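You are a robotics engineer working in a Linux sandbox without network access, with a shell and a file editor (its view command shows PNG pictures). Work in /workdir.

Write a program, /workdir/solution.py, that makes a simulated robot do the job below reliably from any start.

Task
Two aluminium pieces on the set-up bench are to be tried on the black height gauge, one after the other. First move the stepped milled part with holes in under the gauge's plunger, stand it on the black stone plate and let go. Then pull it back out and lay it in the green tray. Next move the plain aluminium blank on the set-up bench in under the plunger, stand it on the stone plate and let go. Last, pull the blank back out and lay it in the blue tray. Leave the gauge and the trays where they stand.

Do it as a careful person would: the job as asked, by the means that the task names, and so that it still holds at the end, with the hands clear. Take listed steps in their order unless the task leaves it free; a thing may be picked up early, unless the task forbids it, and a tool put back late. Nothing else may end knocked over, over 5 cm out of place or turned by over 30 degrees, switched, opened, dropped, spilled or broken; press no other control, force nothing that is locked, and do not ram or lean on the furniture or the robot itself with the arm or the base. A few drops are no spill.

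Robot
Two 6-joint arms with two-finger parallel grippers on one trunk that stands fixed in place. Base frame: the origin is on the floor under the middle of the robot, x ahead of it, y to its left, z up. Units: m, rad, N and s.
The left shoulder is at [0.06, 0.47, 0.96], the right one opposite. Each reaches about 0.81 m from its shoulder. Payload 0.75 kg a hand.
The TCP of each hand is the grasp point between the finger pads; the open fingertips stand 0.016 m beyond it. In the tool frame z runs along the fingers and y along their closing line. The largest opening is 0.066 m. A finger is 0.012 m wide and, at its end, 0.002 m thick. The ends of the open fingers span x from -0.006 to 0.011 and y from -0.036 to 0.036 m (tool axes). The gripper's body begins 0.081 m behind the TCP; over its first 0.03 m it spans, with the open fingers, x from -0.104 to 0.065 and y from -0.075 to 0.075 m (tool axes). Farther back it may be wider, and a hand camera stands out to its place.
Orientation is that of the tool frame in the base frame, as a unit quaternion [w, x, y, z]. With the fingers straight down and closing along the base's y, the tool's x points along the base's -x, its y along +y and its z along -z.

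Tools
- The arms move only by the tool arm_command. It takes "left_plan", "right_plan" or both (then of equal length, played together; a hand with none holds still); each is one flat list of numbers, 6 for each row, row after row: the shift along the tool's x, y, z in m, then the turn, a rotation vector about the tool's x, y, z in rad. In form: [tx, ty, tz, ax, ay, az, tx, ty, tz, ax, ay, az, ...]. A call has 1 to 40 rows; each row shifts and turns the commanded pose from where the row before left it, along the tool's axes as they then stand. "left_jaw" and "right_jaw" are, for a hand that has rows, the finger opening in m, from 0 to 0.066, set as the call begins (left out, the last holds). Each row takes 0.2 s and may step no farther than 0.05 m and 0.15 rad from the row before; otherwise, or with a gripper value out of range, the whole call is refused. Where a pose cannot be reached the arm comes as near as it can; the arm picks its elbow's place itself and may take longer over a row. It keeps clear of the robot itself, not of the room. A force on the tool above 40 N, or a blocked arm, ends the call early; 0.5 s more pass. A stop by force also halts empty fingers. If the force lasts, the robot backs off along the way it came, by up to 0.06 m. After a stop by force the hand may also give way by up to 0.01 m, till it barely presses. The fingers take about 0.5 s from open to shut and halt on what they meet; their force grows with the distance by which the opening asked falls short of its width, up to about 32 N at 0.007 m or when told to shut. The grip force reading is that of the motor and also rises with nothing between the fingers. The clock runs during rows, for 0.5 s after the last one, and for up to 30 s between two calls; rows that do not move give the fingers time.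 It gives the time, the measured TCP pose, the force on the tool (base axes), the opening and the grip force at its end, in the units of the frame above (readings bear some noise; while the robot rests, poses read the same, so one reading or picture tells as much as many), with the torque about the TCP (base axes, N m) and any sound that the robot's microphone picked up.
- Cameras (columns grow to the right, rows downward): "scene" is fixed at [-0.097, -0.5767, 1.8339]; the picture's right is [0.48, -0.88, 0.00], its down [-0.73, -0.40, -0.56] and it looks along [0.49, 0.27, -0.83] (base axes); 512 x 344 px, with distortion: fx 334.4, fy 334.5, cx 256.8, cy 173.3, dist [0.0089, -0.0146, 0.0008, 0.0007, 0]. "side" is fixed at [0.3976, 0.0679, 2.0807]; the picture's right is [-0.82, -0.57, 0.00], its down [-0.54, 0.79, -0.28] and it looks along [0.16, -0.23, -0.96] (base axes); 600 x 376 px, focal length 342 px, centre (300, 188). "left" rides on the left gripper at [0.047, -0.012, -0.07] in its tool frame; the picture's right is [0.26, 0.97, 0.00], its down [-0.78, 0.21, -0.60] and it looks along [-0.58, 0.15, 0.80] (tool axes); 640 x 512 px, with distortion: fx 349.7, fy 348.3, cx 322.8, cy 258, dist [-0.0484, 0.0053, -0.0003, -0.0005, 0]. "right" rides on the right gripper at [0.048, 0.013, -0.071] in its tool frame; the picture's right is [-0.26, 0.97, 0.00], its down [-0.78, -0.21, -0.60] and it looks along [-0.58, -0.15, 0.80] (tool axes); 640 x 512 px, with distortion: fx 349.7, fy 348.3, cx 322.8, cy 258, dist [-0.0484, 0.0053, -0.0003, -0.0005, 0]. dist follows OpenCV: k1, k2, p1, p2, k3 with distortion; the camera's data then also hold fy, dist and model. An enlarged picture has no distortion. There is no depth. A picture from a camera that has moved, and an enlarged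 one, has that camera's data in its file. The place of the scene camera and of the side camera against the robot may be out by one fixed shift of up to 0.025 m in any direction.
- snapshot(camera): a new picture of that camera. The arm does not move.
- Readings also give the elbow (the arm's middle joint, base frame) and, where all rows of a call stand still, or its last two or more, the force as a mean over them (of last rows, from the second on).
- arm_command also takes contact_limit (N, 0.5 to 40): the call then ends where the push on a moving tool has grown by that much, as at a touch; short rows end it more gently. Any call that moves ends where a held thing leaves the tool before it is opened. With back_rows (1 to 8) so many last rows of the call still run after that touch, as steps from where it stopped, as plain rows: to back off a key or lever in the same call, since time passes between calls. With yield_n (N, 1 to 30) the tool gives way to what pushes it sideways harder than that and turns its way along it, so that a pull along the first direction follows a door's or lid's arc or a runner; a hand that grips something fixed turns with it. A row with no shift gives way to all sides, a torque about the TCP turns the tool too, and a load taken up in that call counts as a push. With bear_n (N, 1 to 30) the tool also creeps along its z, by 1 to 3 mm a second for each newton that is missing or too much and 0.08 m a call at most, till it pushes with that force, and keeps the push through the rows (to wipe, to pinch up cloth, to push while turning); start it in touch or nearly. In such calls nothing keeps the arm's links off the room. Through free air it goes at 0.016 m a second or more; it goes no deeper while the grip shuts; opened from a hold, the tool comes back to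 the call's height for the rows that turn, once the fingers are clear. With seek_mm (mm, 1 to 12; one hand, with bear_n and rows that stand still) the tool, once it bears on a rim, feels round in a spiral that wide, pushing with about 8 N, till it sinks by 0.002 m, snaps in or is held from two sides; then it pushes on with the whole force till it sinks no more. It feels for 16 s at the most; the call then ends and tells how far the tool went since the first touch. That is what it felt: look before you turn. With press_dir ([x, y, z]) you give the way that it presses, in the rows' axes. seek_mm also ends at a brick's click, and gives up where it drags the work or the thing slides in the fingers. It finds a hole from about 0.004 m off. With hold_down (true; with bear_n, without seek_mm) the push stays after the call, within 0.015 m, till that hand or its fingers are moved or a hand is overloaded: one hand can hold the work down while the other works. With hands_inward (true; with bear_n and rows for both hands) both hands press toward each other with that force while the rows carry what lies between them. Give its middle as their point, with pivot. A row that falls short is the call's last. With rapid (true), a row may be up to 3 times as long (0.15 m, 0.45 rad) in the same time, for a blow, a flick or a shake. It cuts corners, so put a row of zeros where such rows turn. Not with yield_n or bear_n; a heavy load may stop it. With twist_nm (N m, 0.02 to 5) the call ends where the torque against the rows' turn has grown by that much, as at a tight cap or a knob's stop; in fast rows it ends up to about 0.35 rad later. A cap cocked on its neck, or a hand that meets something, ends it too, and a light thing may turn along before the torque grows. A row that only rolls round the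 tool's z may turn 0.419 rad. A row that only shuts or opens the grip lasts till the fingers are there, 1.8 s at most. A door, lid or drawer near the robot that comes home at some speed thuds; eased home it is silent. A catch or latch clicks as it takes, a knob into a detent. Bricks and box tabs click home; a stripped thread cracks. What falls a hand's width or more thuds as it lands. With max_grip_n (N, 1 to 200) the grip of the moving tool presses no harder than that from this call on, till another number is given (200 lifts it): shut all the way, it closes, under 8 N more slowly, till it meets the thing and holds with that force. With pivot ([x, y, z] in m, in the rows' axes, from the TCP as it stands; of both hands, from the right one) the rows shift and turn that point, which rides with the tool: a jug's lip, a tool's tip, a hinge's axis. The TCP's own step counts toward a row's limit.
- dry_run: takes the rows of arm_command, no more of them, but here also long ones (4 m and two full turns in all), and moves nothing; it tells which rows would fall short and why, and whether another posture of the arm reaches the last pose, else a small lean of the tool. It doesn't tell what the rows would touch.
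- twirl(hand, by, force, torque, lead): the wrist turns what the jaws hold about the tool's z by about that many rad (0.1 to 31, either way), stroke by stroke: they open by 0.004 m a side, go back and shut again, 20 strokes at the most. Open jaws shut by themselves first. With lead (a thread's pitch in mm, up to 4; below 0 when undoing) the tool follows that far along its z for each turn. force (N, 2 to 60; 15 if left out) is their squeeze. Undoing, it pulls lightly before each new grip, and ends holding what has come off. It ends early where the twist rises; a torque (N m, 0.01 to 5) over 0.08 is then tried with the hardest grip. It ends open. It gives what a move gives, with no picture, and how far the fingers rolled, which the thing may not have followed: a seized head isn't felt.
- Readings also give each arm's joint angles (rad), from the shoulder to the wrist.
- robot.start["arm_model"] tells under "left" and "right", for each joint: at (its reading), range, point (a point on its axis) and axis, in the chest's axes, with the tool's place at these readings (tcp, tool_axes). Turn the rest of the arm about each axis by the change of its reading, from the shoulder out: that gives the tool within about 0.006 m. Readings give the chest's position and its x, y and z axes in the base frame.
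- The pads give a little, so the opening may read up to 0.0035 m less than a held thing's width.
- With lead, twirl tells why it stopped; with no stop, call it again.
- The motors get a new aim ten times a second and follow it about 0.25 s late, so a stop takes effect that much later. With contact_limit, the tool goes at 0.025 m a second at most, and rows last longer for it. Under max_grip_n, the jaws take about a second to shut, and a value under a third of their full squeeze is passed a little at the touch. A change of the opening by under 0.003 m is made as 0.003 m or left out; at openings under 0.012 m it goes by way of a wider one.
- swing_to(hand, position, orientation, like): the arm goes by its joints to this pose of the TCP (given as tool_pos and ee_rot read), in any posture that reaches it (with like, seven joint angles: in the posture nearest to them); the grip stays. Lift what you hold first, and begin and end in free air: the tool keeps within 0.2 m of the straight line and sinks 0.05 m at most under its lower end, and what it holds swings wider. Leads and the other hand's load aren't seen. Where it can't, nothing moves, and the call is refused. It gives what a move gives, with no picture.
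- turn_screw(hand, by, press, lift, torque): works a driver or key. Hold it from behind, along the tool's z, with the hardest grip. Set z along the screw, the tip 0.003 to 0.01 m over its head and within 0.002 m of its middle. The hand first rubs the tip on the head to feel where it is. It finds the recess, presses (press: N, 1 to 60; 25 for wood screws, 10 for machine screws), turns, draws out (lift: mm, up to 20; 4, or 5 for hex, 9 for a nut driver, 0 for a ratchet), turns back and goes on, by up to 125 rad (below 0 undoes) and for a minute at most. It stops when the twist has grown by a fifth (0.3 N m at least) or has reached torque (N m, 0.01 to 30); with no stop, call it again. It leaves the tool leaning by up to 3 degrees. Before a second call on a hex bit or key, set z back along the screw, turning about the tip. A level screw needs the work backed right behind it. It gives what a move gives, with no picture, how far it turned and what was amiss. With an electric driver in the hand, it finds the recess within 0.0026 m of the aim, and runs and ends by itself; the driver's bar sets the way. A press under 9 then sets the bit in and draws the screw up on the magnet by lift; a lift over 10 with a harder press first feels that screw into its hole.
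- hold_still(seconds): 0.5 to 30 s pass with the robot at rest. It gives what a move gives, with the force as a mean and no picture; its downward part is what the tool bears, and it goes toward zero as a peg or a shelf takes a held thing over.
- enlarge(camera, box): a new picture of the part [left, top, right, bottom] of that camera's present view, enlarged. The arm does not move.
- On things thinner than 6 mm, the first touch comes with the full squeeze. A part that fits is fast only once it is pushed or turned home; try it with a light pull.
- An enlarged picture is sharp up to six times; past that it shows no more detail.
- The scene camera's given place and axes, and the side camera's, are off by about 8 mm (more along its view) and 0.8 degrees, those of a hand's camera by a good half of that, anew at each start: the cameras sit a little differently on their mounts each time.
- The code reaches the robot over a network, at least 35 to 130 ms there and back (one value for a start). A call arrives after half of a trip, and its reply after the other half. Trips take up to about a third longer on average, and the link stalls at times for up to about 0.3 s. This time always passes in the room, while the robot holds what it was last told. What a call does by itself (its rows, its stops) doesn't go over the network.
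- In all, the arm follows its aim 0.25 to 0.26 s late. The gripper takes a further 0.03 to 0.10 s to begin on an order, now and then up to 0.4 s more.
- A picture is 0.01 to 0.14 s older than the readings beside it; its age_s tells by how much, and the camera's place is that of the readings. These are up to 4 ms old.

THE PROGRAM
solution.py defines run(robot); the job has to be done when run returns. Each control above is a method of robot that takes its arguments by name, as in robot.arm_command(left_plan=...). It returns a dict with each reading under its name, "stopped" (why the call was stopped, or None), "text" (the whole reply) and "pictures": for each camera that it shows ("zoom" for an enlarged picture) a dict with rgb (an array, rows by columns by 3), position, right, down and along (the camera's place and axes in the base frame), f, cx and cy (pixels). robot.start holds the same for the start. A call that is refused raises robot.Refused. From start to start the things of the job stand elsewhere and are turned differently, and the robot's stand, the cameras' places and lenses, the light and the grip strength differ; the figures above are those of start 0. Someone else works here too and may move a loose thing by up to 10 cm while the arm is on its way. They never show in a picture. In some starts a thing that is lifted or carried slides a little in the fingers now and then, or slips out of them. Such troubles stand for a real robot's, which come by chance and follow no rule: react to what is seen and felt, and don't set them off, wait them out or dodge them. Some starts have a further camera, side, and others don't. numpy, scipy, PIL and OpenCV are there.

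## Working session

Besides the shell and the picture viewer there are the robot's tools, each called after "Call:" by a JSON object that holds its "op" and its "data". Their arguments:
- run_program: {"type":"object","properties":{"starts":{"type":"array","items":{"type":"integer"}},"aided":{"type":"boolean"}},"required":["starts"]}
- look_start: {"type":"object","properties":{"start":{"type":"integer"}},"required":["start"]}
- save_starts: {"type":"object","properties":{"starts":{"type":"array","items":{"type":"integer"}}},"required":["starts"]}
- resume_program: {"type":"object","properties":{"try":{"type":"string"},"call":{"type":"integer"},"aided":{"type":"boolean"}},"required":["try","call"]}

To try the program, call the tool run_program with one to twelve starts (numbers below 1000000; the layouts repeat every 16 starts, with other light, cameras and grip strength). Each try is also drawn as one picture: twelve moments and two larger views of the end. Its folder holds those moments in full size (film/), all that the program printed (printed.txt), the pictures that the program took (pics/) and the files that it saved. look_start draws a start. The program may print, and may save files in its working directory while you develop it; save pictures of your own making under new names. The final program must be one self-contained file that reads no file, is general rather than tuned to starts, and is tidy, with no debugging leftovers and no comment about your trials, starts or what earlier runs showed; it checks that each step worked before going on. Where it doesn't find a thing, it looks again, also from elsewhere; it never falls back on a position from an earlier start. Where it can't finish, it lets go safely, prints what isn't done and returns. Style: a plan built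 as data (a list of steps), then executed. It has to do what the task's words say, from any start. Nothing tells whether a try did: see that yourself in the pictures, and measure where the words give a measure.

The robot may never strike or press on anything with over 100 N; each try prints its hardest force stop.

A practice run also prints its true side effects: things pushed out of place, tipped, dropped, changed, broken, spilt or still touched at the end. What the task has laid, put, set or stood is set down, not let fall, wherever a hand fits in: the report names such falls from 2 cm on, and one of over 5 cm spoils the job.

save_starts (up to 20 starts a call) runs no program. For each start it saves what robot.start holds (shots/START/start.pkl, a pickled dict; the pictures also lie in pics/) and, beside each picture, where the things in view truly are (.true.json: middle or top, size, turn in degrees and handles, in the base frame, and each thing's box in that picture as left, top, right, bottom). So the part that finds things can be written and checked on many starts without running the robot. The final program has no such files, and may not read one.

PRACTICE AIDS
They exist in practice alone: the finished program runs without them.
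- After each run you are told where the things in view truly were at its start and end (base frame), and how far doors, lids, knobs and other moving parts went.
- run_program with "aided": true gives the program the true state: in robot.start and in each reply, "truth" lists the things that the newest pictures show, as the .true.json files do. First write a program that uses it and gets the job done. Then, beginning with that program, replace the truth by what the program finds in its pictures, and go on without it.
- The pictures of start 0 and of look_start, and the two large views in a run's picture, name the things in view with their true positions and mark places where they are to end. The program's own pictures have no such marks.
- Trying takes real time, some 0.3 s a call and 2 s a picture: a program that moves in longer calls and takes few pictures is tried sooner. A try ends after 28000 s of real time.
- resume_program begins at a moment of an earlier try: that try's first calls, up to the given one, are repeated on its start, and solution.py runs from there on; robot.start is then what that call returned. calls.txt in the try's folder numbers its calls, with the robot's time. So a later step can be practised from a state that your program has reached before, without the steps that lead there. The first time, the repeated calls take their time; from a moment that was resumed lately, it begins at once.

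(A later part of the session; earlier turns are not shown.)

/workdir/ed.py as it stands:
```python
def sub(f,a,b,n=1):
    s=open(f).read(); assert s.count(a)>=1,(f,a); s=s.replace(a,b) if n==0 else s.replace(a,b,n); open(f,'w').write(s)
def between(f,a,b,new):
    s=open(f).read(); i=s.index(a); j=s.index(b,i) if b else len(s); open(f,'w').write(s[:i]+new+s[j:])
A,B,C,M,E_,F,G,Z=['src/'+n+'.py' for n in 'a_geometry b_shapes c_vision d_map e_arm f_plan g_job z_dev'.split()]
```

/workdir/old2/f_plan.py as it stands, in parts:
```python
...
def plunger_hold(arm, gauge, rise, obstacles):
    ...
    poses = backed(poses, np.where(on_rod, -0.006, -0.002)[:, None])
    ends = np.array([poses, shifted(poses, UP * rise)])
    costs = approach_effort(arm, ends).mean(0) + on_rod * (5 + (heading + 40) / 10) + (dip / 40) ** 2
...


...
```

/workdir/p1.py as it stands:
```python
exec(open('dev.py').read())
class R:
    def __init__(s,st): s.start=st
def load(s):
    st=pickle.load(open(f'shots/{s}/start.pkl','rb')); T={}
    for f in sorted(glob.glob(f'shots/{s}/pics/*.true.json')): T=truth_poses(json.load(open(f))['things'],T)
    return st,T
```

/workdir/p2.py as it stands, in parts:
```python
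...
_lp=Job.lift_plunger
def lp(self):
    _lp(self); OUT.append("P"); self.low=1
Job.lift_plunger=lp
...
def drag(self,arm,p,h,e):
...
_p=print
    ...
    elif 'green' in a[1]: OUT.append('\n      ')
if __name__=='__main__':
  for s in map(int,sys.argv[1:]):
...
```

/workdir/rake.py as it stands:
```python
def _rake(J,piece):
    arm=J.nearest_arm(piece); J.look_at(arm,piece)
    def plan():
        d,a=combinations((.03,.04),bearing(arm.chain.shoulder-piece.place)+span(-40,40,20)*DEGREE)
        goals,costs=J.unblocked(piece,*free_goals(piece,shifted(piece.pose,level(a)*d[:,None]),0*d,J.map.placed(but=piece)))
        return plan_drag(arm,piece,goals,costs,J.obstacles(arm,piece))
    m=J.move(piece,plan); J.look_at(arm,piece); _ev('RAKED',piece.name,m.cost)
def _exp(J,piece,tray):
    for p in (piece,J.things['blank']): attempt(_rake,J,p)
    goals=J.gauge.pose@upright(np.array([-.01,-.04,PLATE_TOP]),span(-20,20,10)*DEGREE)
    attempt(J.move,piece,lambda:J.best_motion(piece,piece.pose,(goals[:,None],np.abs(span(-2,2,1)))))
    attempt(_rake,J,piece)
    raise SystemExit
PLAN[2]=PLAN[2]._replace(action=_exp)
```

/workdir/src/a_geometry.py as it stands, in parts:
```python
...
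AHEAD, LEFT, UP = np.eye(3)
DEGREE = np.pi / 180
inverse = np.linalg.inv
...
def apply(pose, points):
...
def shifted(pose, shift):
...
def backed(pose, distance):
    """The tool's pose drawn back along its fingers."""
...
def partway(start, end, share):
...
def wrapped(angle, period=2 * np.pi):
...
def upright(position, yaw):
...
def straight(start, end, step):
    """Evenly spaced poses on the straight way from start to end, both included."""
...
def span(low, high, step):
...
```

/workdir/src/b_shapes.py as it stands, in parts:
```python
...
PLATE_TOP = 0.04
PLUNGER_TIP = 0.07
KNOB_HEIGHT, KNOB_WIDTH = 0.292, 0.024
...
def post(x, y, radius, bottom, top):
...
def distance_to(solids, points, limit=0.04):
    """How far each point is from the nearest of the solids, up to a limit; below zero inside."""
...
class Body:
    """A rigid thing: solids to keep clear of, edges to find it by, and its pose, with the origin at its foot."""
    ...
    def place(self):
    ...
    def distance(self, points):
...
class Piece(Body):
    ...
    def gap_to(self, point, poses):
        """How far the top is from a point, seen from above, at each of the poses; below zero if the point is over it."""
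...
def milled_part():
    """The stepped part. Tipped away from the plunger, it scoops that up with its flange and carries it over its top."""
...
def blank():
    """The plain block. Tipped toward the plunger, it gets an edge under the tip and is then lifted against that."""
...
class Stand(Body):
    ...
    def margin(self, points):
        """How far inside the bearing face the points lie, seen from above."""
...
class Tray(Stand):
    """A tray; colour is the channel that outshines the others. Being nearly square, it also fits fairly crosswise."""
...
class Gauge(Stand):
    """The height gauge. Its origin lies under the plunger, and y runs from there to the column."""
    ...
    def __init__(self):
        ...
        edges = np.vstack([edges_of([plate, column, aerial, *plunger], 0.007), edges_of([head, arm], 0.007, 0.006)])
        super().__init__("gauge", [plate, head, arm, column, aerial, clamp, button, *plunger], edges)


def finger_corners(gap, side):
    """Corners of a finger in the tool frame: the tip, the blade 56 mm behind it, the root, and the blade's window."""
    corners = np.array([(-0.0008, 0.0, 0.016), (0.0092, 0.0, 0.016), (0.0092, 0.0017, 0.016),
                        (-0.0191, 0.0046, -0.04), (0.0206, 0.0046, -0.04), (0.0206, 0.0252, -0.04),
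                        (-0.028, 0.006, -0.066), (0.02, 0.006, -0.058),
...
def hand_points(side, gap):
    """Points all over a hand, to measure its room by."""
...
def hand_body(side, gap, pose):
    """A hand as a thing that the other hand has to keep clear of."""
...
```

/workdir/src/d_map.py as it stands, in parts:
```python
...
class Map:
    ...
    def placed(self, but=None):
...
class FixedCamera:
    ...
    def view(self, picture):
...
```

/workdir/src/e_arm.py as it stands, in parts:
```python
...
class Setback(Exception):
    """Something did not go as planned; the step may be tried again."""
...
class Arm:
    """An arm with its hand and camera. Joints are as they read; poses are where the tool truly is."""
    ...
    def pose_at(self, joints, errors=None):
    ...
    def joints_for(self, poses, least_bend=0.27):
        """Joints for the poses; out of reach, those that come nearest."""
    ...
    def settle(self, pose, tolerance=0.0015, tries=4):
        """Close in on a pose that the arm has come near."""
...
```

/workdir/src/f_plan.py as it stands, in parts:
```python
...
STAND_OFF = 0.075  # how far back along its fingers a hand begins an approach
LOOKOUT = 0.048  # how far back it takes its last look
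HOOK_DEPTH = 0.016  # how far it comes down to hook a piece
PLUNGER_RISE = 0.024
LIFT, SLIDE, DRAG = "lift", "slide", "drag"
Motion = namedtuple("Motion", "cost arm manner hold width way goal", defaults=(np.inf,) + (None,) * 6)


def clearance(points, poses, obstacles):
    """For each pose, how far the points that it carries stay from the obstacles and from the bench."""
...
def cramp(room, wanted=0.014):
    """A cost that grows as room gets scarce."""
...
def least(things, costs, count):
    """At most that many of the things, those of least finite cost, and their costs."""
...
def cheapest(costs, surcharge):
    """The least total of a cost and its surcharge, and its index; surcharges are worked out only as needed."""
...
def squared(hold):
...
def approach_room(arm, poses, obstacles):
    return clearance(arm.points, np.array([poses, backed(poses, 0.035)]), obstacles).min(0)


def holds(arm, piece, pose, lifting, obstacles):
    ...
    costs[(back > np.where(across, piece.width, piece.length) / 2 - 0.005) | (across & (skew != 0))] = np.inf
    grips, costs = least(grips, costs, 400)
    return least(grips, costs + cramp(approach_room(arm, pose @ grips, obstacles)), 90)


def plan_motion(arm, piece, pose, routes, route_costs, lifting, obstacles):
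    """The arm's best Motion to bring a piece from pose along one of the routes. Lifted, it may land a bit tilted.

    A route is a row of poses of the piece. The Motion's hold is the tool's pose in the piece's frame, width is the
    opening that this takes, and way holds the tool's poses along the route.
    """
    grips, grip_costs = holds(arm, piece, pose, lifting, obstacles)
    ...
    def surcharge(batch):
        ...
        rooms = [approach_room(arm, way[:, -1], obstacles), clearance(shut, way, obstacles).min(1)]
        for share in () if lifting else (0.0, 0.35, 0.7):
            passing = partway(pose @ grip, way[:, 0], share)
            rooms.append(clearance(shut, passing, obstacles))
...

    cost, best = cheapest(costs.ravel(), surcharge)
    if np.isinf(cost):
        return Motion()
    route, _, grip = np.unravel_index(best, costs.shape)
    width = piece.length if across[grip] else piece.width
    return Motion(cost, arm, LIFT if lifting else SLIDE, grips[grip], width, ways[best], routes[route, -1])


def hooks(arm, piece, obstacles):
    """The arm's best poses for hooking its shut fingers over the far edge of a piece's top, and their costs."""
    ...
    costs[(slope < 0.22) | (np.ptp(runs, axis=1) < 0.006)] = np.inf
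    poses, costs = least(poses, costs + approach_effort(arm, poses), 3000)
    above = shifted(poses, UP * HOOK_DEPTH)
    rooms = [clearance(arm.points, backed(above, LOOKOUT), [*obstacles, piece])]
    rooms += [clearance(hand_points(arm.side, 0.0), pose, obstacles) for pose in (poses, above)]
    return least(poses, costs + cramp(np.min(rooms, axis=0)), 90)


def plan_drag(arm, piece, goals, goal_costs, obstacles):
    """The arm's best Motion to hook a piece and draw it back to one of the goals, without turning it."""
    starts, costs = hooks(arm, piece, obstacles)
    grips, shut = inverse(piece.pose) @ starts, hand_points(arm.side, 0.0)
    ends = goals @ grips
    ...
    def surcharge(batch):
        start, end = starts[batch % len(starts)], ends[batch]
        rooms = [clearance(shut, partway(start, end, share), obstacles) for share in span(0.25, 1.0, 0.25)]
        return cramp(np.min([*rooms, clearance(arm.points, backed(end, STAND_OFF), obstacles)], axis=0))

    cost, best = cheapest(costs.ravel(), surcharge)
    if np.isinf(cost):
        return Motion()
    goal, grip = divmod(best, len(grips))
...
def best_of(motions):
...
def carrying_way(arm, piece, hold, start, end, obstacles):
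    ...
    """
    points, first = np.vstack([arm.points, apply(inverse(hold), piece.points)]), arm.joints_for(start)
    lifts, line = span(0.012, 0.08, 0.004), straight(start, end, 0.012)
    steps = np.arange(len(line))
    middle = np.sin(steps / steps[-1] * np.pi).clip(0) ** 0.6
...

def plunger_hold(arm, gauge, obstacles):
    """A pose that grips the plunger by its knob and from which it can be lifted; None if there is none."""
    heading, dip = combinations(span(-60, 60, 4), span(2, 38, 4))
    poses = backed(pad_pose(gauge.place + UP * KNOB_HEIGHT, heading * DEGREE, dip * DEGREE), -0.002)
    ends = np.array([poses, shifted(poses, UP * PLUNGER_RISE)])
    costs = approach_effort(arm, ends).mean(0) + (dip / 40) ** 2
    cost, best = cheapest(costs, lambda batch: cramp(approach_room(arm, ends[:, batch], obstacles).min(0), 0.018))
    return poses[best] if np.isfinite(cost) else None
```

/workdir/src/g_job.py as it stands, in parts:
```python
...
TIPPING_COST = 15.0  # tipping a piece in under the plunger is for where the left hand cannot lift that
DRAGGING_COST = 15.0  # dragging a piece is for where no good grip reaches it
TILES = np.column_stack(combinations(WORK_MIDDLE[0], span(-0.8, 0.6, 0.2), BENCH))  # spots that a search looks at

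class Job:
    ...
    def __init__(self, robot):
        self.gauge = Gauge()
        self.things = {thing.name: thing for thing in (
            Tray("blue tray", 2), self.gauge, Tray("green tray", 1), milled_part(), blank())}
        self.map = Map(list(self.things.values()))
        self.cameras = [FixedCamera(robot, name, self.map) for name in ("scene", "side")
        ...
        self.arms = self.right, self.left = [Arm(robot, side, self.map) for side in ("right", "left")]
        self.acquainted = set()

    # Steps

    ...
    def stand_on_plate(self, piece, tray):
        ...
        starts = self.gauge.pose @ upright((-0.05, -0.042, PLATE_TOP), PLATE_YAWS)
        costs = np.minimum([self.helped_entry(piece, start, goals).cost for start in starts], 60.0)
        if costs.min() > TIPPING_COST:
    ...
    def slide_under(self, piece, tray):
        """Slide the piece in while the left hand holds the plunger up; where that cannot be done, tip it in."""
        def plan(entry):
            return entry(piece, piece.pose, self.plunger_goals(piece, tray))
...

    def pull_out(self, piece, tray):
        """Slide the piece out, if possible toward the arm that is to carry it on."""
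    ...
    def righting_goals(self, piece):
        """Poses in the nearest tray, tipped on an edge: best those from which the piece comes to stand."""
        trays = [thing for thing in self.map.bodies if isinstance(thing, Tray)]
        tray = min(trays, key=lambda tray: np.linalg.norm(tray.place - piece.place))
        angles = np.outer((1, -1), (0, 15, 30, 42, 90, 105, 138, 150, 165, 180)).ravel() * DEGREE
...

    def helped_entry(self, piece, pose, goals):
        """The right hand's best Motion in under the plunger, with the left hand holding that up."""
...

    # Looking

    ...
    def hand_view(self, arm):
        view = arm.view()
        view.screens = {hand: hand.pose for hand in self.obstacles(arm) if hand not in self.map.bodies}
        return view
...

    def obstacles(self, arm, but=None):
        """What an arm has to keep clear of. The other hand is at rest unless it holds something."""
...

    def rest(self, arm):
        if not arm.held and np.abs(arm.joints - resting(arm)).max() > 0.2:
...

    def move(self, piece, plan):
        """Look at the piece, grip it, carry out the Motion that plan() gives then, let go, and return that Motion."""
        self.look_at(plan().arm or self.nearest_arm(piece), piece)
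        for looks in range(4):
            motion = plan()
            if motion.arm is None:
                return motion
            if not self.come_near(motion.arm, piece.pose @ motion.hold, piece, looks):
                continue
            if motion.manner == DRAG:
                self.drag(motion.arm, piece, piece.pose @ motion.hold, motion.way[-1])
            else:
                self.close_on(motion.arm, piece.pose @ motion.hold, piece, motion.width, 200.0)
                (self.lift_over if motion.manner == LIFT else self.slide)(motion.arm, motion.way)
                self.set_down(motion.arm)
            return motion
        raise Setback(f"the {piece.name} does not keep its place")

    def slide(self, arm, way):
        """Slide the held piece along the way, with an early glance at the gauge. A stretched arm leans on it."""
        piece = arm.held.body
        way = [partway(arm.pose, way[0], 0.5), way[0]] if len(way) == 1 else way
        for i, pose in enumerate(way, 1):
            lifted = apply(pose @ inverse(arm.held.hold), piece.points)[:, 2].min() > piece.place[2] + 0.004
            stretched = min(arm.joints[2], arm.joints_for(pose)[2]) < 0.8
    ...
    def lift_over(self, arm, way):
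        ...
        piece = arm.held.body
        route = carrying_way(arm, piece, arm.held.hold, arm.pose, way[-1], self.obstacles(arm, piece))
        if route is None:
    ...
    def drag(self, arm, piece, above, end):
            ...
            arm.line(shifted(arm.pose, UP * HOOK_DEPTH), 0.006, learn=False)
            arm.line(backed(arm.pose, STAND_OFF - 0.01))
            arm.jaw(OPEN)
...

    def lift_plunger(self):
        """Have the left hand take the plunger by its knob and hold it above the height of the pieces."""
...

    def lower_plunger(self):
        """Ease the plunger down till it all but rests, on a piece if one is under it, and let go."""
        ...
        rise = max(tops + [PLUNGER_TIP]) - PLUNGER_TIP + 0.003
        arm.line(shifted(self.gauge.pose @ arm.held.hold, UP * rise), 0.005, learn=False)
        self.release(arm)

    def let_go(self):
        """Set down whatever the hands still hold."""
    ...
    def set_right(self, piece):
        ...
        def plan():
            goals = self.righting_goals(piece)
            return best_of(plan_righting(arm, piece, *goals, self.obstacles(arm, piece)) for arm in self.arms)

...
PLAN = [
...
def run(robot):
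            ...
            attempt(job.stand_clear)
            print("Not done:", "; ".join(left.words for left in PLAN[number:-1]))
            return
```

```bash
cd /workdir && python3 - <<'E'
from ed import *
# shapes
sub(B,'''        super().__init__("gauge", [plate, head, arm, column, aerial, clamp, button, *plunger], edges)
''','''        super().__init__("gauge", [plate, head, arm, column, aerial, clamp, button, *plunger], edges)

    def lifted(self, rise):
        """The gauge as a thing to keep clear of while its plunger, the last of its solids, is held up by rise."""
        plunger = post(0.0, 0.0, 0.004, PLUNGER_TIP + rise, KNOB_HEIGHT + rise)
        return Body(self.name, [*self.solids[:-3], plunger], pose=self.pose)
''')
sub(B,"while its plunger, the last of its solids, is held up by rise","while a hand holds its plunger up by rise")
# plan
sub(F,'''PLUNGER_RISE = 0.024
LIFT, SLIDE, DRAG = "lift", "slide", "drag"
Motion = namedtuple("Motion", "cost arm manner hold width way goal", defaults=(np.inf,) + (None,) * 6)
''','''LOW_RISE, HIGH_RISE = 0.024, 0.05  # how far the plunger is lifted for a piece to pass under it, and for fingers
LIFT, SLIDE, DRAG = "lift", "slide", "drag"

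# hold is the tool's pose in the piece's frame, width is the opening that this takes, way holds the tool's poses from
# there on, goal is where the piece ends, and rise is how high the left hand holds the plunger meanwhile.
Motion = namedtuple("Motion", "cost arm manner hold width way goal rise", defaults=(np.inf, *[None] * 6, 0.0))
''')
sub(F,'''    """The arm's best Motion to bring a piece from pose along one of the routes. Lifted, it may land a bit tilted.

    A route is a row of poses of the piece. The Motion's hold is the tool's pose in the piece's frame, width is the
    opening that this takes, and way holds the tool's poses along the route.
    """''','''    """The arm's best Motion to bring a piece from pose along one of the routes, which are rows of its poses.

    A lifted piece may land a bit tilted.
    """''')
sub(F,'''def hooks(arm, piece, obstacles):''','''def over_middle(piece, poses):
    """The tool's poses, moved on their level to above the middle of the piece."""
    return shifted(poses, (piece.place - poses[..., :3, 3]) * (1, 1, 0))


def hooks(arm, piece, obstacles):''')
sub(F,"backed(above, LOOKOUT), [*obstacles, piece])","backed(over_middle(piece, above), LOOKOUT), [*obstacles, piece])")
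sub(F,'''def plunger_hold(arm, gauge, obstacles):
    """A pose that grips the plunger by its knob and from which it can be lifted; None if there is none."""''','''def plunger_hold(arm, gauge, rise):
    """A pose that grips the plunger by its knob and from which it can be lifted by rise; None if there is none."""''')
sub(F,"shifted(poses, UP * PLUNGER_RISE)])","shifted(poses, UP * rise)])")
sub(F,"cramp(approach_room(arm, ends[:, batch], obstacles).min(0), 0.018))\n    return poses","cramp(approach_room(arm, ends[:, batch], [gauge]).min(0), 0.018))\n    return poses")
# job
sub(G,'''DRAGGING_COST = 15.0  # dragging a piece is for where no good grip reaches it
''','''FETCHING_COST = 10.0  # lifting the plunger high is for a piece that has got behind it
DRAGGING_COST = 20.0  # dragging a piece is for where no good grip reaches it
''')
sub(G,"        self.acquainted = set()\n","        self.acquainted = set()\n        self.rise = 0.0  # how high the left hand holds the plunger\n")
sub(G,"[self.helped_entry(piece, start, goals).cost for start in starts]","[self.helped_slide(piece, start, goals, LOW_RISE).cost for start in starts]")
between(G,'''        def plan(entry):''','''    def pull_out''','''        def plan():
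            goals = self.plunger_goals(piece, tray)
            helped = self.helped_slide(piece, piece.pose, goals, LOW_RISE)
            return best_of([helped, self.tipped_entry(piece, piece.pose, goals)])

        arm = self.right
        if not self.is_under_plunger(piece):
            if not (self.stands_on(piece, self.gauge) and plan().cost < 45):
                self.stand_on_plate(piece, tray)
            arm = self.move(piece, plan).arm or arm
        self.look_at(arm, piece)
        return self.is_under_plunger(piece)

''')
between(G,"    def helped_entry","    # Looking",'''    def helped_slide(self, piece, pose, goals, rise):
        """The right hand's best Motion on the plate while the left hand holds the plunger up by rise."""
        hold = self.left.pose if self.left.held else plunger_hold(self.left, self.gauge, rise)
        if hold is None or not self.stands_on(piece, self.gauge, pose):
            return Motion()
        obstacles = [self.gauge.lifted(rise), hand_body("left", KNOB_WIDTH, hold)]
        return plan_motion(self.right, piece, pose, *goals, False, obstacles)._replace(rise=rise)

    def tipped_entry(self, piece, pose, goals):
        """The best Motion in under the plunger for one hand alone."""
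        routes, costs = tipping_routes(piece, pose, *goals, self.gauge)
        others = self.map.placed(but=piece)
        return plan_motion(self.nearest_arm(self.gauge), piece, pose, routes, costs + TIPPING_COST, False, others)

    def best_motion(self, piece, pose, goals, lifting=True):
        """The best Motion of either arm from pose to one of the goals. A lifted piece has to have a free way."""
        others = self.map.placed(but=piece)
        motions = [plan_motion(arm, piece, pose, *goals, lifting, others) for arm in self.arms]
        for motion in sorted(motions, key=lambda motion: motion.cost):
            if motion.manner != LIFT or carrying_way(motion.arm, piece, squared(motion.hold), pose @ motion.hold,
                                                     motion.way[-1], others) is not None:
                return motion
        return Motion()

    def detours(self, piece):
        """Motions that make a piece handier for one arm or the other. In a tray, which would go along, none slides."""
        goals, costs = self.plate_goals(piece, self.right)
        motions = [self.helped_slide(piece, piece.pose, (goals, costs + FETCHING_COST), HIGH_RISE)]
        for user in (arm for arm in self.arms if arm.distance(piece.place) < 0.92):
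            goals = self.handy_goals(piece, user, span(-90, 75, 15) * DEGREE)
            motions.append(self.best_motion(piece, piece.pose, goals))
            if not any(self.stands_on(piece, tray) for tray in self.trays):
                motions.append(self.best_motion(piece, piece.pose, goals, False))
                goals, costs = self.handy_goals(piece, user, 0.0)
                motions.append(best_of(plan_drag(arm, piece, goals, costs + DRAGGING_COST, self.map.placed(but=piece))
                                       for arm in self.arms))
        return [motion for motion in motions if motion.arm]

''')
sub(G,"if hold is None or not self.stands_on(piece, self.gauge, pose):","if hold is None or self.gauge.margin(pose[:3, 3]) < 0.0:")
sub(G,'''        self.gauge = Gauge()
        self.things = {thing.name: thing for thing in (
            Tray("blue tray", 2), self.gauge, Tray("green tray", 1), milled_part(), blank())}
''','''        self.gauge, self.trays = Gauge(), [Tray("blue tray", 2), Tray("green tray", 1)]
        self.things = {thing.name: thing for thing in (self.trays[0], self.gauge, self.trays[1], milled_part(), blank())}
''')
sub(G,'''        trays = [thing for thing in self.map.bodies if isinstance(thing, Tray)]
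        tray = min(trays,''','''        tray = min(self.trays,''')
sub(G,'''        view.screens = {hand: hand.pose for hand in self.obstacles(arm) if hand not in self.map.bodies}''','''        view.screens = {hand: hand.pose for hand in self.busy_hands(arm)}''')
between(G,"    def obstacles(self","    def rest(",'''    def busy_hands(self, arm):
        """The other hand, if it holds something; else it is at rest."""
        return [hand_body(other.side, other.gap, other.pose) for other in self.arms if other is not arm and other.held]

    def obstacles(self, arm):
        """What an empty hand has to keep clear of."""
        return [self.gauge.lifted(self.rise) if body is self.gauge and self.rise else body
                for body in self.map.placed()] + self.busy_hands(arm)

''')
between(G,"    def move(self","    def slide(",'''    def move(self, piece, plan):
        """Look at the piece, grip it, carry out the Motion that plan() gives then, let go, and return that Motion."""
        motion = plan()
        self.hold_plunger(motion.rise)
        self.look_at(motion.arm or self.nearest_arm(piece), piece)
        for looks in range(4):
            motion = plan()
            self.hold_plunger(motion.rise)
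            if motion.arm is None:
                return motion
            arm, pose = motion.arm, piece.pose @ motion.hold
            if not self.come_near(arm, over_middle(piece, pose) if motion.manner == DRAG else pose, piece, looks):
                continue
            if motion.manner == DRAG:
                self.drag(arm, piece, piece.pose @ motion.hold, motion.way[-1])
            else:
                self.close_on(arm, piece.pose @ motion.hold, piece, motion.width, 200.0)
                (self.lift_over if motion.manner == LIFT else self.slide)(arm, motion.way)
                self.set_down(arm)
            self.hold_plunger(0.0)
            return motion
        raise Setback(f"the {piece.name} does not keep its place")

''')
sub(G,"way[-1], self.obstacles(arm, piece))","way[-1], self.map.placed(but=piece))")
sub(G,"plan_righting(arm, piece, *goals, self.obstacles(arm, piece))","plan_righting(arm, piece, *goals, self.map.placed(but=piece))")
between(G,"    def lift_plunger","    def lower_plunger",'''    def hold_plunger(self, rise):
        """Have the left hand hold the plunger up by rise, or, if that is zero, not at all."""
        if rise != self.rise:
            self.let_go()
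            if rise:
                self.lift_plunger(rise)

    def lift_plunger(self, rise):
        """Have the left hand take the plunger by its knob and lift it."""
        arm, gauge = self.left, self.gauge
        self.look_at(arm, gauge, 0.16)
        for looks in range(3):
            hold = plunger_hold(arm, gauge, rise)
            if hold is None:
                raise Setback("the plunger is out of the left hand's reach")
            grip = inverse(gauge.pose) @ hold
            if self.come_near(arm, hold, gauge, looks):
                self.close_on(arm, gauge.pose @ grip, gauge, KNOB_WIDTH, 14.0)
                arm.line(shifted(arm.pose, UP * rise), 0.006)
                arm.settle(shifted(gauge.pose @ arm.held.hold, UP * rise), 0.003)
                self.rise = rise
                return
        raise Setback("the gauge does not show clearly")

''')
sub(G,'''        arm.line(shifted(self.gauge.pose @ arm.held.hold, UP * rise), 0.005, learn=False)
        self.release(arm)
''','''        arm.line(shifted(self.gauge.pose @ arm.held.hold, UP * rise), 0.005, learn=False)
        self.rise = 0.0
        self.release(arm)
''')
E
grep -n "obstacles(\|PLUNGER_RISE\|helped_entry" src/[a-g]_*.py | head -30
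sed -i 's/def lp(self):/def lp(self,r):/; s/_lp(self); OUT.append("P")/_lp(self,r); OUT.append("P%d"%(r*1e3))/' p2.py
(python3 p2.py 0 1 2 3 4 5 6 7 > o1.txt 2>&1 & python3 p2.py 8 9 10 11 12 13 14 15 > o2.txt 2>&1; wait); cat o1.txt o2.txt | sed -E 's/ d-?[0-9]+\/-?[0-9]+ h-?[0-9]+ b[0-9]+//g; s/ e[0-9.\/]+ p[0-9.]+//g' | cut -c1-200 | head -40
```

```text
src/g_job.py:243:            joints = viewpoint(arm, tile, 0.25 + body.radius, self.obstacles(arm))
src/g_job.py:283:            joints = viewpoint(arm, piece.place + UP * 0.02, distance, self.obstacles(arm))
src/g_job.py:317:            joints = viewpoint(arm, point, distance + 0.07 * (attempt % 2), self.obstacles(arm))
src/g_job.py:338:    def obstacles(self, arm):
src/g_job.py:345:            arm.follow(travelling_way(arm, resting(arm), self.obstacles(arm)), 0.04, learn=False)
src/g_job.py:349:        arm.follow(travelling_way(arm, joints, self.obstacles(arm)), 0.04, learn=False)
0 [55s] Cr c19 (-44,-34;52) m15gaH | Wr c18 (-4,-5;50) m11gaH | Sr c1 (-44,-34;52) m14gaH | Cr c15 (-48,-47;-57) m2beH | 
       | Cr c18 (-44,-34;-15) m15gaH | Wr c18 (-6,0;0) m10gaH | Sr c1 (-44,-34;-15) m17gaH | Cr c0 (0,0;-30) m17gaH
1 [34s] Cr c21 (-44,-34;75) m15gaH | Wr c21 (-3,-5;60) m11gaH | Sr c1 (-52,30;60) m11gaH | Cl c2 (0,0;-66) m14gr | 
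       | Cr c19 (-52,-34;15) m17gaH | Wr c19 (-6,-2;20) m11gaH | Sr c1 (-52,-34;15) m16ga | Cr c0 (0,0;0) m16gaH
2 [22s] Cr c2 (-44,-34;67) m15gaH | P24 | Sr c2 (0,0;70) m16gaH | Sr c2 (-52,22;67) m11gaH | Cl c1 (0,0;-59) m15grH | 
       | Cr c1 (-52,-34;15) m17gaH | P24 | Sr c1 (0,0;20) m15gaH | Sr c1 (-52,-34;15) m18gaH | Cr c0 (22,0;-15) m17blH
3 [21s] Cr c3 (-44,-34;67) m14be | P24 | Sr c3 (0,0;70) m10blH | Sr c2 (-52,22;67) m11gaH | Cl c1 (0,0;-80) m15grH | 
       | Cr c3 (-52,-34;15) m12be | P24 | Sr c1 (0,0;20) m13gaH | Sr c1 (-52,-34;15) m16ga | Cr c0 (22,0;-15) m16blH
4 [20s] Cr c2 (-44,-34;67) m15gaH | P24 | Sr c2 (0,0;70) m16gaH | Sl c2 (-44,30;75) m15ga | Cl c1 (0,0;-63) m15grH | 
       | Cr c2 (-44,-42;60) m17ga | P24 | Sr c1 (0,0;60) m14gaH | Sr c1 (-44,-42;60) m14ga | Cr c0 (0,-0;60) m16blH
5 [24s] Cr c2 (-44,-34;82) m15gaH | P24 | Sr c2 (0,0;80) m15gaH | Sr c3 (-52,22;67) m5gaH | Cl c1 (0,0;-88) m15grH | 
       | Cr c1 (-44,-42;0) m15gaH | P24 | Sr c1 (0,0;0) m17gaH | Sr c1 (-44,-34;-15) m15gaH | Cr c0 (0,0;-30) m15bl
6 [10s] Cr c21 (-60,-50;60) m12bl | P24 | Sr c11 (-12,-14;50) m16gaH | Sr c5 (-52,22;60) m14bl | Cl c1 (0,0;55) m15grH | 
       | Cr c16 (-60,-50;60) m12be | P24 | Sr c8 (-7,-10;55) m5bl | Sr c8 (-60,-50;68) m12blH | Cr c4 (22,0;45) m8blH
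7 [28s] Cr c32 (-60,-50;-30) m14bl | Wl c20 (-6,2;-15) m12gaH | Sl c1 (-44,46;-15) m14gaH | Cl c0 (0,0;30) m14gaH | 
       | Sr c7 (-2,-233;-9) m14bl | Cr c21 (-60,-50;30) m12be | P24 | Sr c11 (-10,-6;30) m18gaH | Sl c11 (-60,-50;22) m18ga | Cr c7 (-44,-0;-15) m4beH
8 [15s] Cr c11 (-52,-42;60) m14be | P24 | Sr c6 (-3,-5;65) m3blH | Sl c5 (-44,38;82) m14ga | Cl c1 (0,0;-61) m15grH | 
       | Cr c9 (-60,-50;22) m12be | P24 | Sr c5 (-5,-3;25) m18gaH | Sr c4 (-52,-42;22) m18gaH | Cr c2 (22,0;0) m8blH
9 [16s] Cr c13 (-60,-50;60) m12bl | P24 | Sr c7 (-5,-11;65) m3blH | Sr c4 (-52,22;67) m14bl | Cl c1 (0,0;-69) m15grH | 
       | Cr c10 (-60,-50;22) m12be | P24 | Sr c6 (-5,-3;25) m18gaH | Sr c6 (-52,-42;15) m19gaH | Cr c4 (22,0;0) m8blH
10 [24s] Cr c2 (-44,-34;67) m15gaH | P24 | Sr c2 (0,0;70) m13gaH | Sr c2 (-52,22;67) m11gaH | Cl c1 (0,0;-75) m14gr | 
       | Cr c1 (-52,-34;15) m17gaH | P24 | Sr c1 (0,0;15) m15gaH | Sr c1 (-52,-34;15) m18gaH | Cr c0 (0,0;-15) m16bl
11 [26s] Cr c2 (-44,-34;75) m15gaH | P24 | Sr c2 (0,0;75) m14gaH | Sr c2 (-52,22;67) m10gaH | Cl c1 (0,0;-75) m15grH | 
       | Cr c1 (-44,-34;-90) m17gaH | P24 | Sr c1 (0,0;80) m17gaH | Sr c0 (-44,-34;-90) m13gaH | Cr c0 (0,0;-90) m12bl
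12 [20s] Cr c3 (-44,-34;67) m14be | P24 | Sr c3 (0,0;70) m10bl | Sl c2 (-44,30;75) m13ga | Cl c1 (0,0;-64) m15gaH | 
       | Cr c2 (-52,-42;68) m17ga | P24 | Sr c2 (0,0;65) m12bl | Sr c1 (-52,-34;75) m14ga | Cr c1 (-22,-0;-90) m12bl
13 [25s] Cr c2 (-44,-34;67) m15gaH | P24 | Sr c2 (0,0;65) m15gaH | Sr c2 (-52,22;60) m8gaH | Cl c1 (0,0;-77) m14grH | 
       | Cr c3 (-52,-34;75) m17gaH | P24 | Sr c1 (0,0;70) m16gaH | Sr c1 (-44,-34;90) m14ga | Cr c1 (0,0;75) m14bl
14 [21s] Cr c2 (-44,-34;67) m15gaH | P24 | Sr c2 (0,0;70) m14bl | Sl c2 (-44,38;75) m16gaH | Cl c1 (0,0;-70) m15grH | 
       | Cr c3 (-52,-42;67) m12be | P24 | Sr c1 (0,0;60) m11gaH | Sr c1 (-44,-42;60) m15ga | Cr c0 (0,-0;75) m14bl
15 [24s] Cr c2 (-44,-34;67) m15ga | P24 | Sr c2 (0,0;65) m15gaH | Sr c2 (-52,22;60) m10gaH | Cl c1 (0,0;-68) m14gr | 
       | Cr c1 (-44,-42;0) m11gaH | P24 | Sr c1 (0,0;5) m17gaH | Sr c1 (-44,-34;-15) m13gaH | Cr c1 (22,0;-30) m15gaH
```

```bash
cd /workdir && python3 - <<'E'
from ed import *
sub(G,'''            if not (self.stands_on(piece, self.gauge) and plan().cost < 45):
                self.stand_on_plate(piece, tray)
            arm =''','''            if not (self.stands_on(piece, self.gauge) and plan().cost < 45 or self.stand_on_plate(piece, tray)):
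                return False
            arm =''')
E
cat > p10.py <<'E'
# p10.py seed count : mock runs of one piece with a disturbance on the plate
exec(open('p2.py').read().split("if __name__")[0])
_cn=Job.come_near; ST={}
def cn(self,arm,pose,body,looks=0):
    if isinstance(body,Piece) and self.stands_on(body,self.gauge) and not ST['done']:
        ST['n']-=1
        if ST['n']<0:
            for k in range(2000):
                q=body.pose.copy(); q[:3,3]=apply(self.gauge.pose,(r2.uniform(-.04,.04),r2.uniform(-.03,.065),PLATE_TOP)); d=np.linalg.norm(q[:3,3]-body.place)
                if .04<d<.1 and body.gap_to(self.gauge.place,q)>.004 and distance_to(body.solids,apply(inverse(q),apply(self.gauge.pose,[(0,.106,.043)]))).min()>.014:
                    body.pose=q; ST['done']=f"{body.name[0]}{ST['k']} ({(q[0,3]-self.gauge.place[0])*1e3:.0f},{(q[1,3]-self.gauge.place[1])*1e3:.0f};{np.degrees(wrapped(body.yaw,np.pi)):.0f})"; OUT.clear(); return False
    return _cn(self,arm,pose,body,looks)
Job.come_near=cn
FULL=list(PLAN); import re
for seed in range(int(sys.argv[1]),int(sys.argv[1])+int(sys.argv[2])):
    r2=np.random.default_rng(seed); L=seed%16; k=r2.integers(3); ST.update(n=k,k=k,done=None)
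    PLAN[:]=FULL[:2]+(FULL[2:6] if r2.random()<.5 else FULL[6:10])+FULL[10:]
    st,T=load(L); OUT.clear(); t=time.time(); run(R(st))
    txt=re.sub(r' d-?\d+/-?\d+ h-?\d+ b\d+| e[\d./]+ p[\d.]+| \(.*?\)','',' | '.join(OUT)).replace('\n','')
    _p(seed,'L%d'%L,ST['done'],'FAIL' if 'Not done' in txt else 'ok',txt[:170],flush=True)
E
(timeout 570 python3 p10.py 0 32 > o1.txt 2>&1 & timeout 570 python3 p10.py 32 32 > o2.txt 2>&1; wait); cat o1.txt o2.txt | sed 's/ *| *$//' | cut -c1-150 | head -70
```

```text
0 L0 m2 (9,39;52) ok Cr c19 m-4gaH | Cr c15 m2beH
1 L1 b1 (-14,45;23) ok Sr c6 m15ga | Cr c2 m12gaH
2 L2 m2 (25,-21;69) ok P50 | Sr c11 m6blH | Cl c2 m14gr
3 L3 m2 (24,25;70) FAIL - | Setback: the milled part lies where no hand can carry it from | - | - | - | - | Not done: lay the milled part in the green
4 L4 b2 (38,-22;63) ok P50 | Sr c11 m8blH | Cr c1 m17blH
5 L5 b2 (-36,65;-13) ok Sl c1 m15ga | Sl c7 m18gaH | Cr c1 m8gaH
6 L6 m1 (39,30;49) FAIL - | - | Setback: the milled part lies where no hand can carry it from | - | Setback: the milled part lies where no hand can ca
7 L7 b2 (-40,48;17) ok Cl c8 m4beH
8 L8 b2 (-15,45;15) ok Sl c21 m11ga | Sr c13 m18gaH | Cr c4 m8blH
9 L9 m1 (8,44;65) ok Dl c43 m10ga roll0 | Cl c1 m15gaH
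10 L10 m2 (26,-16;65) ok Sr c6 m14ga | P50 | Sr c10 m15gaH | Cl c2 m11ga
11 L11 m0 (-29,45;74) ok Sr c12 m3ga | Sr c2 m10gaH | Cl c1 m15grH
12 L12 b1 (32,52;66) FAIL - | - | Setback: the blank lies where no hand can carry it from | - | Setback: the blank lies where no hand can carry it fro
13 L13 b2 (-17,47;-88) ok Dl c37 m11ga roll0 | Sr c10 m5ga | Cr c1 m17blH
14 L14 m0 (21,38;68) ok - | Dl c45 m-2ga roll12 | Cl c4 m15gaH | P24 | Sr c2 m14bl | Sl c2 m16gaH | Cl c1 m15grH
15 L15 b2 (-39,54;-17) ok Sl c7 m18gaH | Cr c1 m8blH
16 L0 m1 (30,51;48) FAIL - | - | Setback: the milled part lies where no hand can carry it from | - | Setback: the milled part lies where no hand can c
17 L1 m2 (19,-29;63) ok Cr c22 m7gaH | Cr c6 m10gaH | Cl c1 m12ga
18 L2 b2 (-15,40;13) ok Sr c8 m13ga | Cr c2 m8blH
19 L3 b1 (12,57;24) ok Sr c6 m6ga | Cr c8 m8blH
20 L4 m2 (25,-30;71) ok P50 | Sr c11 m6blH | Cl c2 m13gr
21 L5 b0 (-24,34;-3) FAIL Setback: there is no free way for the right hand | P24 | Setback: there is no free way for the right hand | P24 | Setback: t
22 L6 m2 (28,50;53) FAIL - | Setback: the milled part lies where no hand can carry it from | - | Setback: the milled part lies where no hand can carry
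23 L7 b0 (-39,32;30) ok - | Cl c18 m13ga | P24 | Sr c11 m18gaH | Sr c11 m21ga | Cr c6 m12beH
24 L8 m1 (19,48;62) ok Dl c46 m4ga roll0 | Cl c1 m14gaH
25 L9 m1 (39,45;65) FAIL - | - | Setback: the milled part lies where no hand can carry it from | - | Setback: the milled part lies where no hand can c
26 L10 m2 (37,19;69) ok P50 | Sr c13 m13ga | Cl c5 m10beH
27 L11 m0 (-30,1;74) ok Sr c2 m13gaH | Sl c2 m16gaH | Cl c1 m14gr
28 L12 b1 (30,60;64) FAIL - | - | Setback: the blank lies where no hand can carry it from | - | Setback: the blank lies where no hand can carry it fro
29 L13 b2 (-38,60;-87) ok Dr c35 m8ga roll0 | Cl c17 m8gaH | Cr c3 m-0gaH
30 L14 m0 (-33,26;73) ok Sr c3 m15ga | Sr c2 m13gaH | Cl c1 m15grH
31 L15 m1 (-38,50;66) ok Sl c1 m14ga | Cl c1 m14gr
32 L0 b2 (-36,58;-16) ok Cr c1 m13ga | Cr c1 m17blH
33 L1 b2 (-39,43;27) ok Sr c2 m13ga | Cr c1 m6gaH
34 L2 b0 (-21,32;14) ok Sr c1 m13gaH | Sr c1 m15ga | Cr c1 m17blH
35 L3 m0 (25,-15;71) ok Sr c3 m4bl | Sr c3 m7gaH | Cl c1 m15grH
36 L4 m1 (-18,42;73) ok Sl c1 m14ga | Cl c1 m15gr
37 L5 b0 (-34,37;3) ok Sr c1 m13le | Sr c1 m13gaH | Cr c1 m14gaH
38 L6 m0 (35,-26;59) FAIL - | - | Setback: the milled part lies where no hand can carry it from | - | Setback: the milled part lies where no hand can 
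39 L7 b2 (-38,23;24) ok Cl c8 m4beH
40 L8 b1 (35,-24;27) ok P50 | Sr c20 m8ga | Cr c5 m8blH
41 L9 b1 (-30,49;25) ok Sl c21 m-4ga | Cl c21 m-2ga | Cr c23 m7bl
42 L10 m0 (29,36;67) ok - | P50 | Sr c22 m3ga | Cr c2 m15gaH | P24 | Sr c2 m13gaH | Sr c2 m10gaH | Cl c1 m14gr
43 L11 m1 (-38,50;77) ok Sl c1 m15gaH | Cl c1 m15grH
44 L12 m2 (14,29;68) ok P50 | Sr c22 m4ga | Cl c1 m15grH
45 L13 b2 (1,44;88) ok Dl c46 m3ga roll0 | Dr c31 m12ga roll0 | Cr c11 m10gaH | Cr c2 m5gaH
46 L14 m1 (35,-22;71) ok Sr c8 m10blH | Sr c3 m15gaH | Cl c2 m12gaH
47 L15 b0 (-24,51;-7) ok Sr c6 m18gaH | Sr c1 m15gaH | Cr c2 m8blH
48 L0 b0 (1,36;-12) ok Wr c22 m10gaH | Sr c1 m13gaH | Cr c1 m17blH
49 L1 b0 (-9,29;11) ok Wr c22 m8gaH | Sr c1 m18ga | Cr c1 m17blH
50 L2 b2 (-21,31;17) ok Cr c9 m7ga
51 L3 m1 (24,40;68) FAIL - | - | Setback: the milled part lies where no hand can carry it from | - | Setback: the milled part lies where no hand can c
52 L4 b2 (39,-24;64) ok P50 | Sr c11 m8blH | Cr c1 m17bl
53 L5 b2 (-14,59;-12) ok Sl c6 m15ga | Cr c1 m2gaH
54 L6 b0 (-34,25;57) ok Sr c10 m5blH | Sr c9 m12blH | Cr c5 m8blH
55 L7 b2 (-13,27;17) ok Sl c3 m14ga | Cl c8 m4beH
56 L8 m1 (38,39;62) FAIL - | - | Setback: the milled part lies where no hand can carry it from | - | Setback: the milled part lies where no hand can c
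57 L9 m0 (-25,16;61) ok Sr c8 m3blH | Sr c9 m7bl | Cl c1 m15gr
58 L10 b1 (2,58;15) ok Sr c10 m17gaH | Cr c1 m9gaH
59 L11 b2 (-31,6;88) ok Sr c4 m11ga | Cr c1 m17blH
60 L12 m0 (29,22;66) ok Sr c11 m5ga | Sr c2 m10gaH | Cl c1 m15grH
61 L13 b1 (40,60;73) FAIL - | - | Setback: the blank lies where no hand can carry it from | - | Setback: the blank lies where no hand can carry it fro
62 L14 b1 (26,-28;62) ok Sr c16 m13gaH | Cr c4 m8blH
63 L15 b1 (-7,64;3) ok Sl c2 m11ga | Cr c5 m3gaH
```

```bash
cd /workdir; cat > p11.py <<'E'
exec(open('p2.py').read().split("if __name__")[0])
CASES=[(3,'m',24,25,70),(3,'m',24,40,68),(12,'b',32,52,66),(12,'b',30,60,64),(13,'b',40,60,73),(6,'m',39,30,49),(6,'m',35,-26,59),(8,'m',38,39,62),(0,'m',30,51,48),(9,'m',25,22,60),(15,'m',30,50,67),(4,'m',35,40,67)]
for L,n,x,y,w in CASES[int(sys.argv[1])::2]:
    st,T=load(L); J=Job(R(st)); J.get_ready(); J.survey(); p=J.things[{'m':'milled part','b':'blank'}[n]]
    p.pose=J.gauge.pose@upright((x/1e3,y/1e3,PLATE_TOP),w*DEGREE); s=f'L{L} {n} {x},{y};{w} gauge {J.gauge.place[:2]*1e3}'
    for rise in (.05,.065):
        hold=plunger_hold(J.left,J.gauge,rise)
        if hold is None: s+=' nohold'; continue
        ob=[J.gauge.lifted(rise),hand_body('left',KNOB_WIDTH,hold)]
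        s+=f' | holds {holds(J.right,p,p.pose,False,ob)[1].min(initial=99):.0f} hooks {hooks(J.right,p,ob)[1].min(initial=99):.0f}'
    for a in J.arms:
        s+=f' | free{a.side[0]} {holds(a,p,p.pose,False,[])[1].min(initial=99):.0f} {hooks(a,p,[])[1].min(initial=99):.0f}'
    _p(s,flush=True)
E
(timeout 570 python3 p11.py 0 > o1.txt 2>&1 & timeout 570 python3 p11.py 1 > o2.txt 2>&1; wait); cat o1.txt o2.txt | head -30
```

```text
L3 m 24,25;70 gauge [620.  34.] | holds 99 hooks 99 | holds 99 hooks 99 | freer 4 99 | freel 1 1
L12 b 32,52;66 gauge [588.  75.] | holds 99 hooks 99 | holds 99 hooks 99 | freer 99 99 | freel 99 0
L13 b 40,60;73 gauge [620. -38.] nohold nohold | freer 4 99 | freel 99 6
L6 m 35,-26;59 gauge [670.  77.] | holds 99 hooks 99 | holds 99 hooks 99 | freer 99 99 | freel 2 99
L0 m 30,51;48 gauge [ 632. -175.] nohold nohold | freer 0 1 | freel 99 99
L15 m 30,50;67 gauge [620. -31.] | holds 99 hooks 99 nohold | freer 1 12 | freel 1 3
L3 m 24,40;68 gauge [620.  34.] | holds 99 hooks 99 | holds 99 hooks 99 | freer 99 99 | freel 1 1
L12 b 30,60;64 gauge [588.  75.] | holds 99 hooks 99 | holds 99 hooks 99 | freer 99 99 | freel 99 0
L6 m 39,30;49 gauge [670.  77.] | holds 99 hooks 99 | holds 99 hooks 99 | freer 99 99 | freel 1 3
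L8 m 38,39;62 gauge [648.  75.] | holds 99 hooks 99 | holds 99 hooks 99 | freer 99 99 | freel 1 1
L9 m 25,22;60 gauge [654.  75.] | holds 99 hooks 99 | holds 99 hooks 99 | freer 99 99 | freel 1 1
L4 m 35,40;67 gauge [620.   9.] | holds 99 hooks 99 | holds 99 hooks 99 | freer 3 99 | freel 1 2
```

```bash
cd /workdir && cat > p12.py <<'E'
# p12.py seed : trace of where the mock's clearance gets low
src=open('p10.py').read(); head,tail=src.split("FULL=list(PLAN)")
exec(head); import traceback
_f=Arm.follow
def f(self,route,pace,learn=True):
    lo=J.low; _f(self,route,pace,learn)
    if J.low<min(lo,.003): _p('  low',f'{J.low*1e3:.0f}',J.who,[x.name for x in traceback.extract_stack()[-5:-1]],(self.pose[:3,3]-J.gauge.place)*1e3)
Arm.follow=f
_t=travelling_way
def travelling_way(arm,goal,ob):
    try: return _t(arm,goal,ob)
    except Setback:
        _p('  noway',[x.name for x in traceback.extract_stack()[-4:-1]],[(b.name,clearance(arm.points,arm.pose_at(np.array([arm.joints,goal])),[b])*1e3) for b in ob if b.name in('gauge','left hand','blank','milled part')],(arm.pose[:3,3]-J.gauge.place)*1e3,(arm.pose_at(goal)[:3,3]-J.gauge.place)*1e3); raise
sys.argv.append('1'); exec("FULL=list(PLAN)"+tail)
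E
(for s in 21 0; do python3 p12.py $s; done > o1.txt 2>&1 & for s in 41 14 29; do python3 p12.py $s; done > o2.txt 2>&1; wait); cat o1.txt o2.txt | uniq | cut -c1-260 | head -30
```

```text
21 L5 b0 (-24,34;1) ok Sr c1 m8le | Sr c1 m13gaH | Cr c1 m16blH
  low -4 gaH ['move', 'lift_over', 'reach', 'line'] [-11.   17.6  86.9]
  low 2 beH ['move', 'sd', 'set_down', 'line'] [-43.5 251.2  34.9]
0 L0 m2 (9,39;52) ok Cr c19 m-4gaH | Cr c15 m2beH |       
  low -4 ga ['sd', 'set_down', 'release', 'line'] [-87.8  17.1 128.9]
  low -2 ga ['attempt', 'pull_out', 'look_at', 'travel'] [-138.6   11.8  165.8]
41 L9 b1 (-30,49;25) ok Sl c21 m-4ga | Cl c21 m-2ga | Sl c16 m18gaH | Cr c10 m8blH
  low -2 ga ['drag', 'drag', 'reach', 'line'] [25.9 23.2 95.1]
14 L14 m0 (21,38;68) ok - | Dl c45 m-2ga roll12 | Cl c4 m16gaH | P24 | Sr c2 m14bl | Sr c3 m8gaH | Cl c1 m15grH |       
29 L13 b2 (36,1;89) ok Cr c42 m6beH
```

```bash
cd /workdir && python3 - <<'E'
from ed import *
sub(F,'''    return clearance(arm.points, np.array([poses, backed(poses, 0.035)]), obstacles).min(0)
''','''    return np.min([clearance(arm.points, backed(poses, way), obstacles) for way in (0.0, 0.035, STAND_OFF)], axis=0)


def passing_room(points, starts, ends, obstacles):
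    """How far the points stay from the obstacles on each of the straight ways from the starts to the ends."""
    return np.min([clearance(points, partway(starts, ends, share), obstacles) for share in span(0, 1, 0.25)], axis=0)
''')
sub(F,"for share in () if lifting else (0.0, 0.35, 0.7):\n            passing = partway(pose @ grip, way[:, 0], share)","for share in () if lifting else (0.0, 0.35, 0.7):\n            passing = partway(pose @ grip, way[:, 0], share)")
sub(F,'''    grips, costs = least(grips, costs, 400)
    return least(grips, costs + cramp(approach_room(arm, pose @ grips, obstacles)), 90)
''','''    grips, costs = least(grips, costs, 400)
    shut_room = clearance(hand_points(arm.side, piece.width), pose @ grips, obstacles)
    return least(grips, costs + cramp(np.minimum(approach_room(arm, pose @ grips, obstacles), shut_room)), 90)
''')
sub(F,'''    points, first = np.vstack([arm.points, apply(inverse(hold), piece.points)]), arm.joints_for(start)
    lifts, line = span(0.012, 0.08, 0.004), straight(start, end, 0.012)
''','''    points = np.vstack([arm.points, hand_points(arm.side, piece.width), apply(inverse(hold), piece.points)])
    points, first = np.unique(points, axis=0), arm.joints_for(start)
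    lifts, line = span(0.012, 0.08, 0.004), straight(start, end, 0.012)
''')
between(F,"    poses, costs = least(poses, costs + approach_effort(arm, poses), 3000)","def plan_drag",'''    poses, costs = least(poses, costs + approach_effort(arm, poses), 3000)
    shut = hand_points(arm.side, 0.0)
    poses, costs = least(poses, costs + cramp(clearance(shut, poses, obstacles), 0.0), 500)
    above = shifted(poses, UP * HOOK_DEPTH)
    lookout, stand_off = (backed(over_middle(piece, above), way) for way in (LOOKOUT, STAND_OFF))
    rooms = [passing_room(arm.points, stand_off, lookout, [*obstacles, piece]),
             passing_room(shut, lookout, above, obstacles), passing_room(shut, above, poses, obstacles)]
    return least(poses, costs + cramp(np.min(rooms, axis=0)), 90)


''')
between(F,"        start, end = starts[batch % len(starts)], ends[batch]\n","    cost, best = cheapest(costs.ravel(), surcharge)\n    if np.isinf(cost):\n        return Motion()\n    goal, grip = divmod(best, len(grips))\n    return Motion(cost, arm, DRAG",'''        start, end = starts[batch % len(starts)], ends[batch]
        above = shifted(end, UP * HOOK_DEPTH)
        away = backed(above, STAND_OFF)
        rooms = [passing_room(shut, start, end, obstacles), passing_room(shut, above, away, obstacles)]
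        return cramp(np.min([*rooms, clearance(arm.points, away, obstacles)], axis=0))

''')
sub(G,"arm.line(backed(arm.pose, STAND_OFF - 0.01))","arm.line(backed(arm.pose, STAND_OFF))")
E
cat > p13.py <<'E'
# p13.py L piece x y yaw firststep : go on from a pose on the plate, with traces
src=open('p12.py').read().split("sys.argv.append")[0]; exec(src); ST['done']=1
L,n=int(sys.argv[1]),sys.argv[2]; x,y,w=map(float,sys.argv[3:6]); k=int(sys.argv[6])
def put(J,p,t): p.pose=J.gauge.pose@upright((x/1e3,y/1e3,PLATE_TOP),w*DEGREE); J.get_bearings(J.right); return True
o=2 if n=='m' else 6
PLAN[:]=PLAN[:2]+[PLAN[o]._replace(action=put)]+PLAN[o+k:o+4]+PLAN[10:]
st,T=load(L); run(R(st)); _p(' | '.join(OUT)[:600])
E
(python3 p13.py 5 b -24 34 -3 1 > o1.txt 2>&1 & python3 p13.py 5 b -25 33 -4 1 > o2.txt 2>&1; wait); cat o1.txt o2.txt | uniq | cut -c1-500 | head
```

```text
  noway ['cn', 'come_near', 'travel'] [('gauge', array([40., 40.])), ('milled part', array([40., 40.])), ('blank', array([40. , 29.4])), ('left hand', array([38.4, 29.7]))] [-63.5 -72.5 147.4] [-98.5  37.9 109.9]
P24 | Setback: there is no free way for the right hand | P24 | Setback: there is no free way for the right hand | P24 | Setback: there is no free way for the right hand | P24 | Setback: there is no free way for the right hand | P24 | Setback: there is no free way for the right hand | Not done: move the blank in under the plunger and let go; pull the bla
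  noway ['cn', 'come_near', 'travel'] [('gauge', array([40., 40.])), ('milled part', array([40., 40.])), ('blank', array([40. , 29.4])), ('left hand', array([39.1, 29.7]))] [-64.5 -73.5 147.4] [-99.5  38.2 109.9]
P24 | Setback: there is no free way for the right hand | P24 | Setback: there is no free way for the right hand | P24 | Setback: there is no free way for the right hand | P24 | Setback: there is no free way for the right hand | P24 | Setback: there is no free way for the right hand | Not done: move the blank in under the plunger and let go; pull the bla
```

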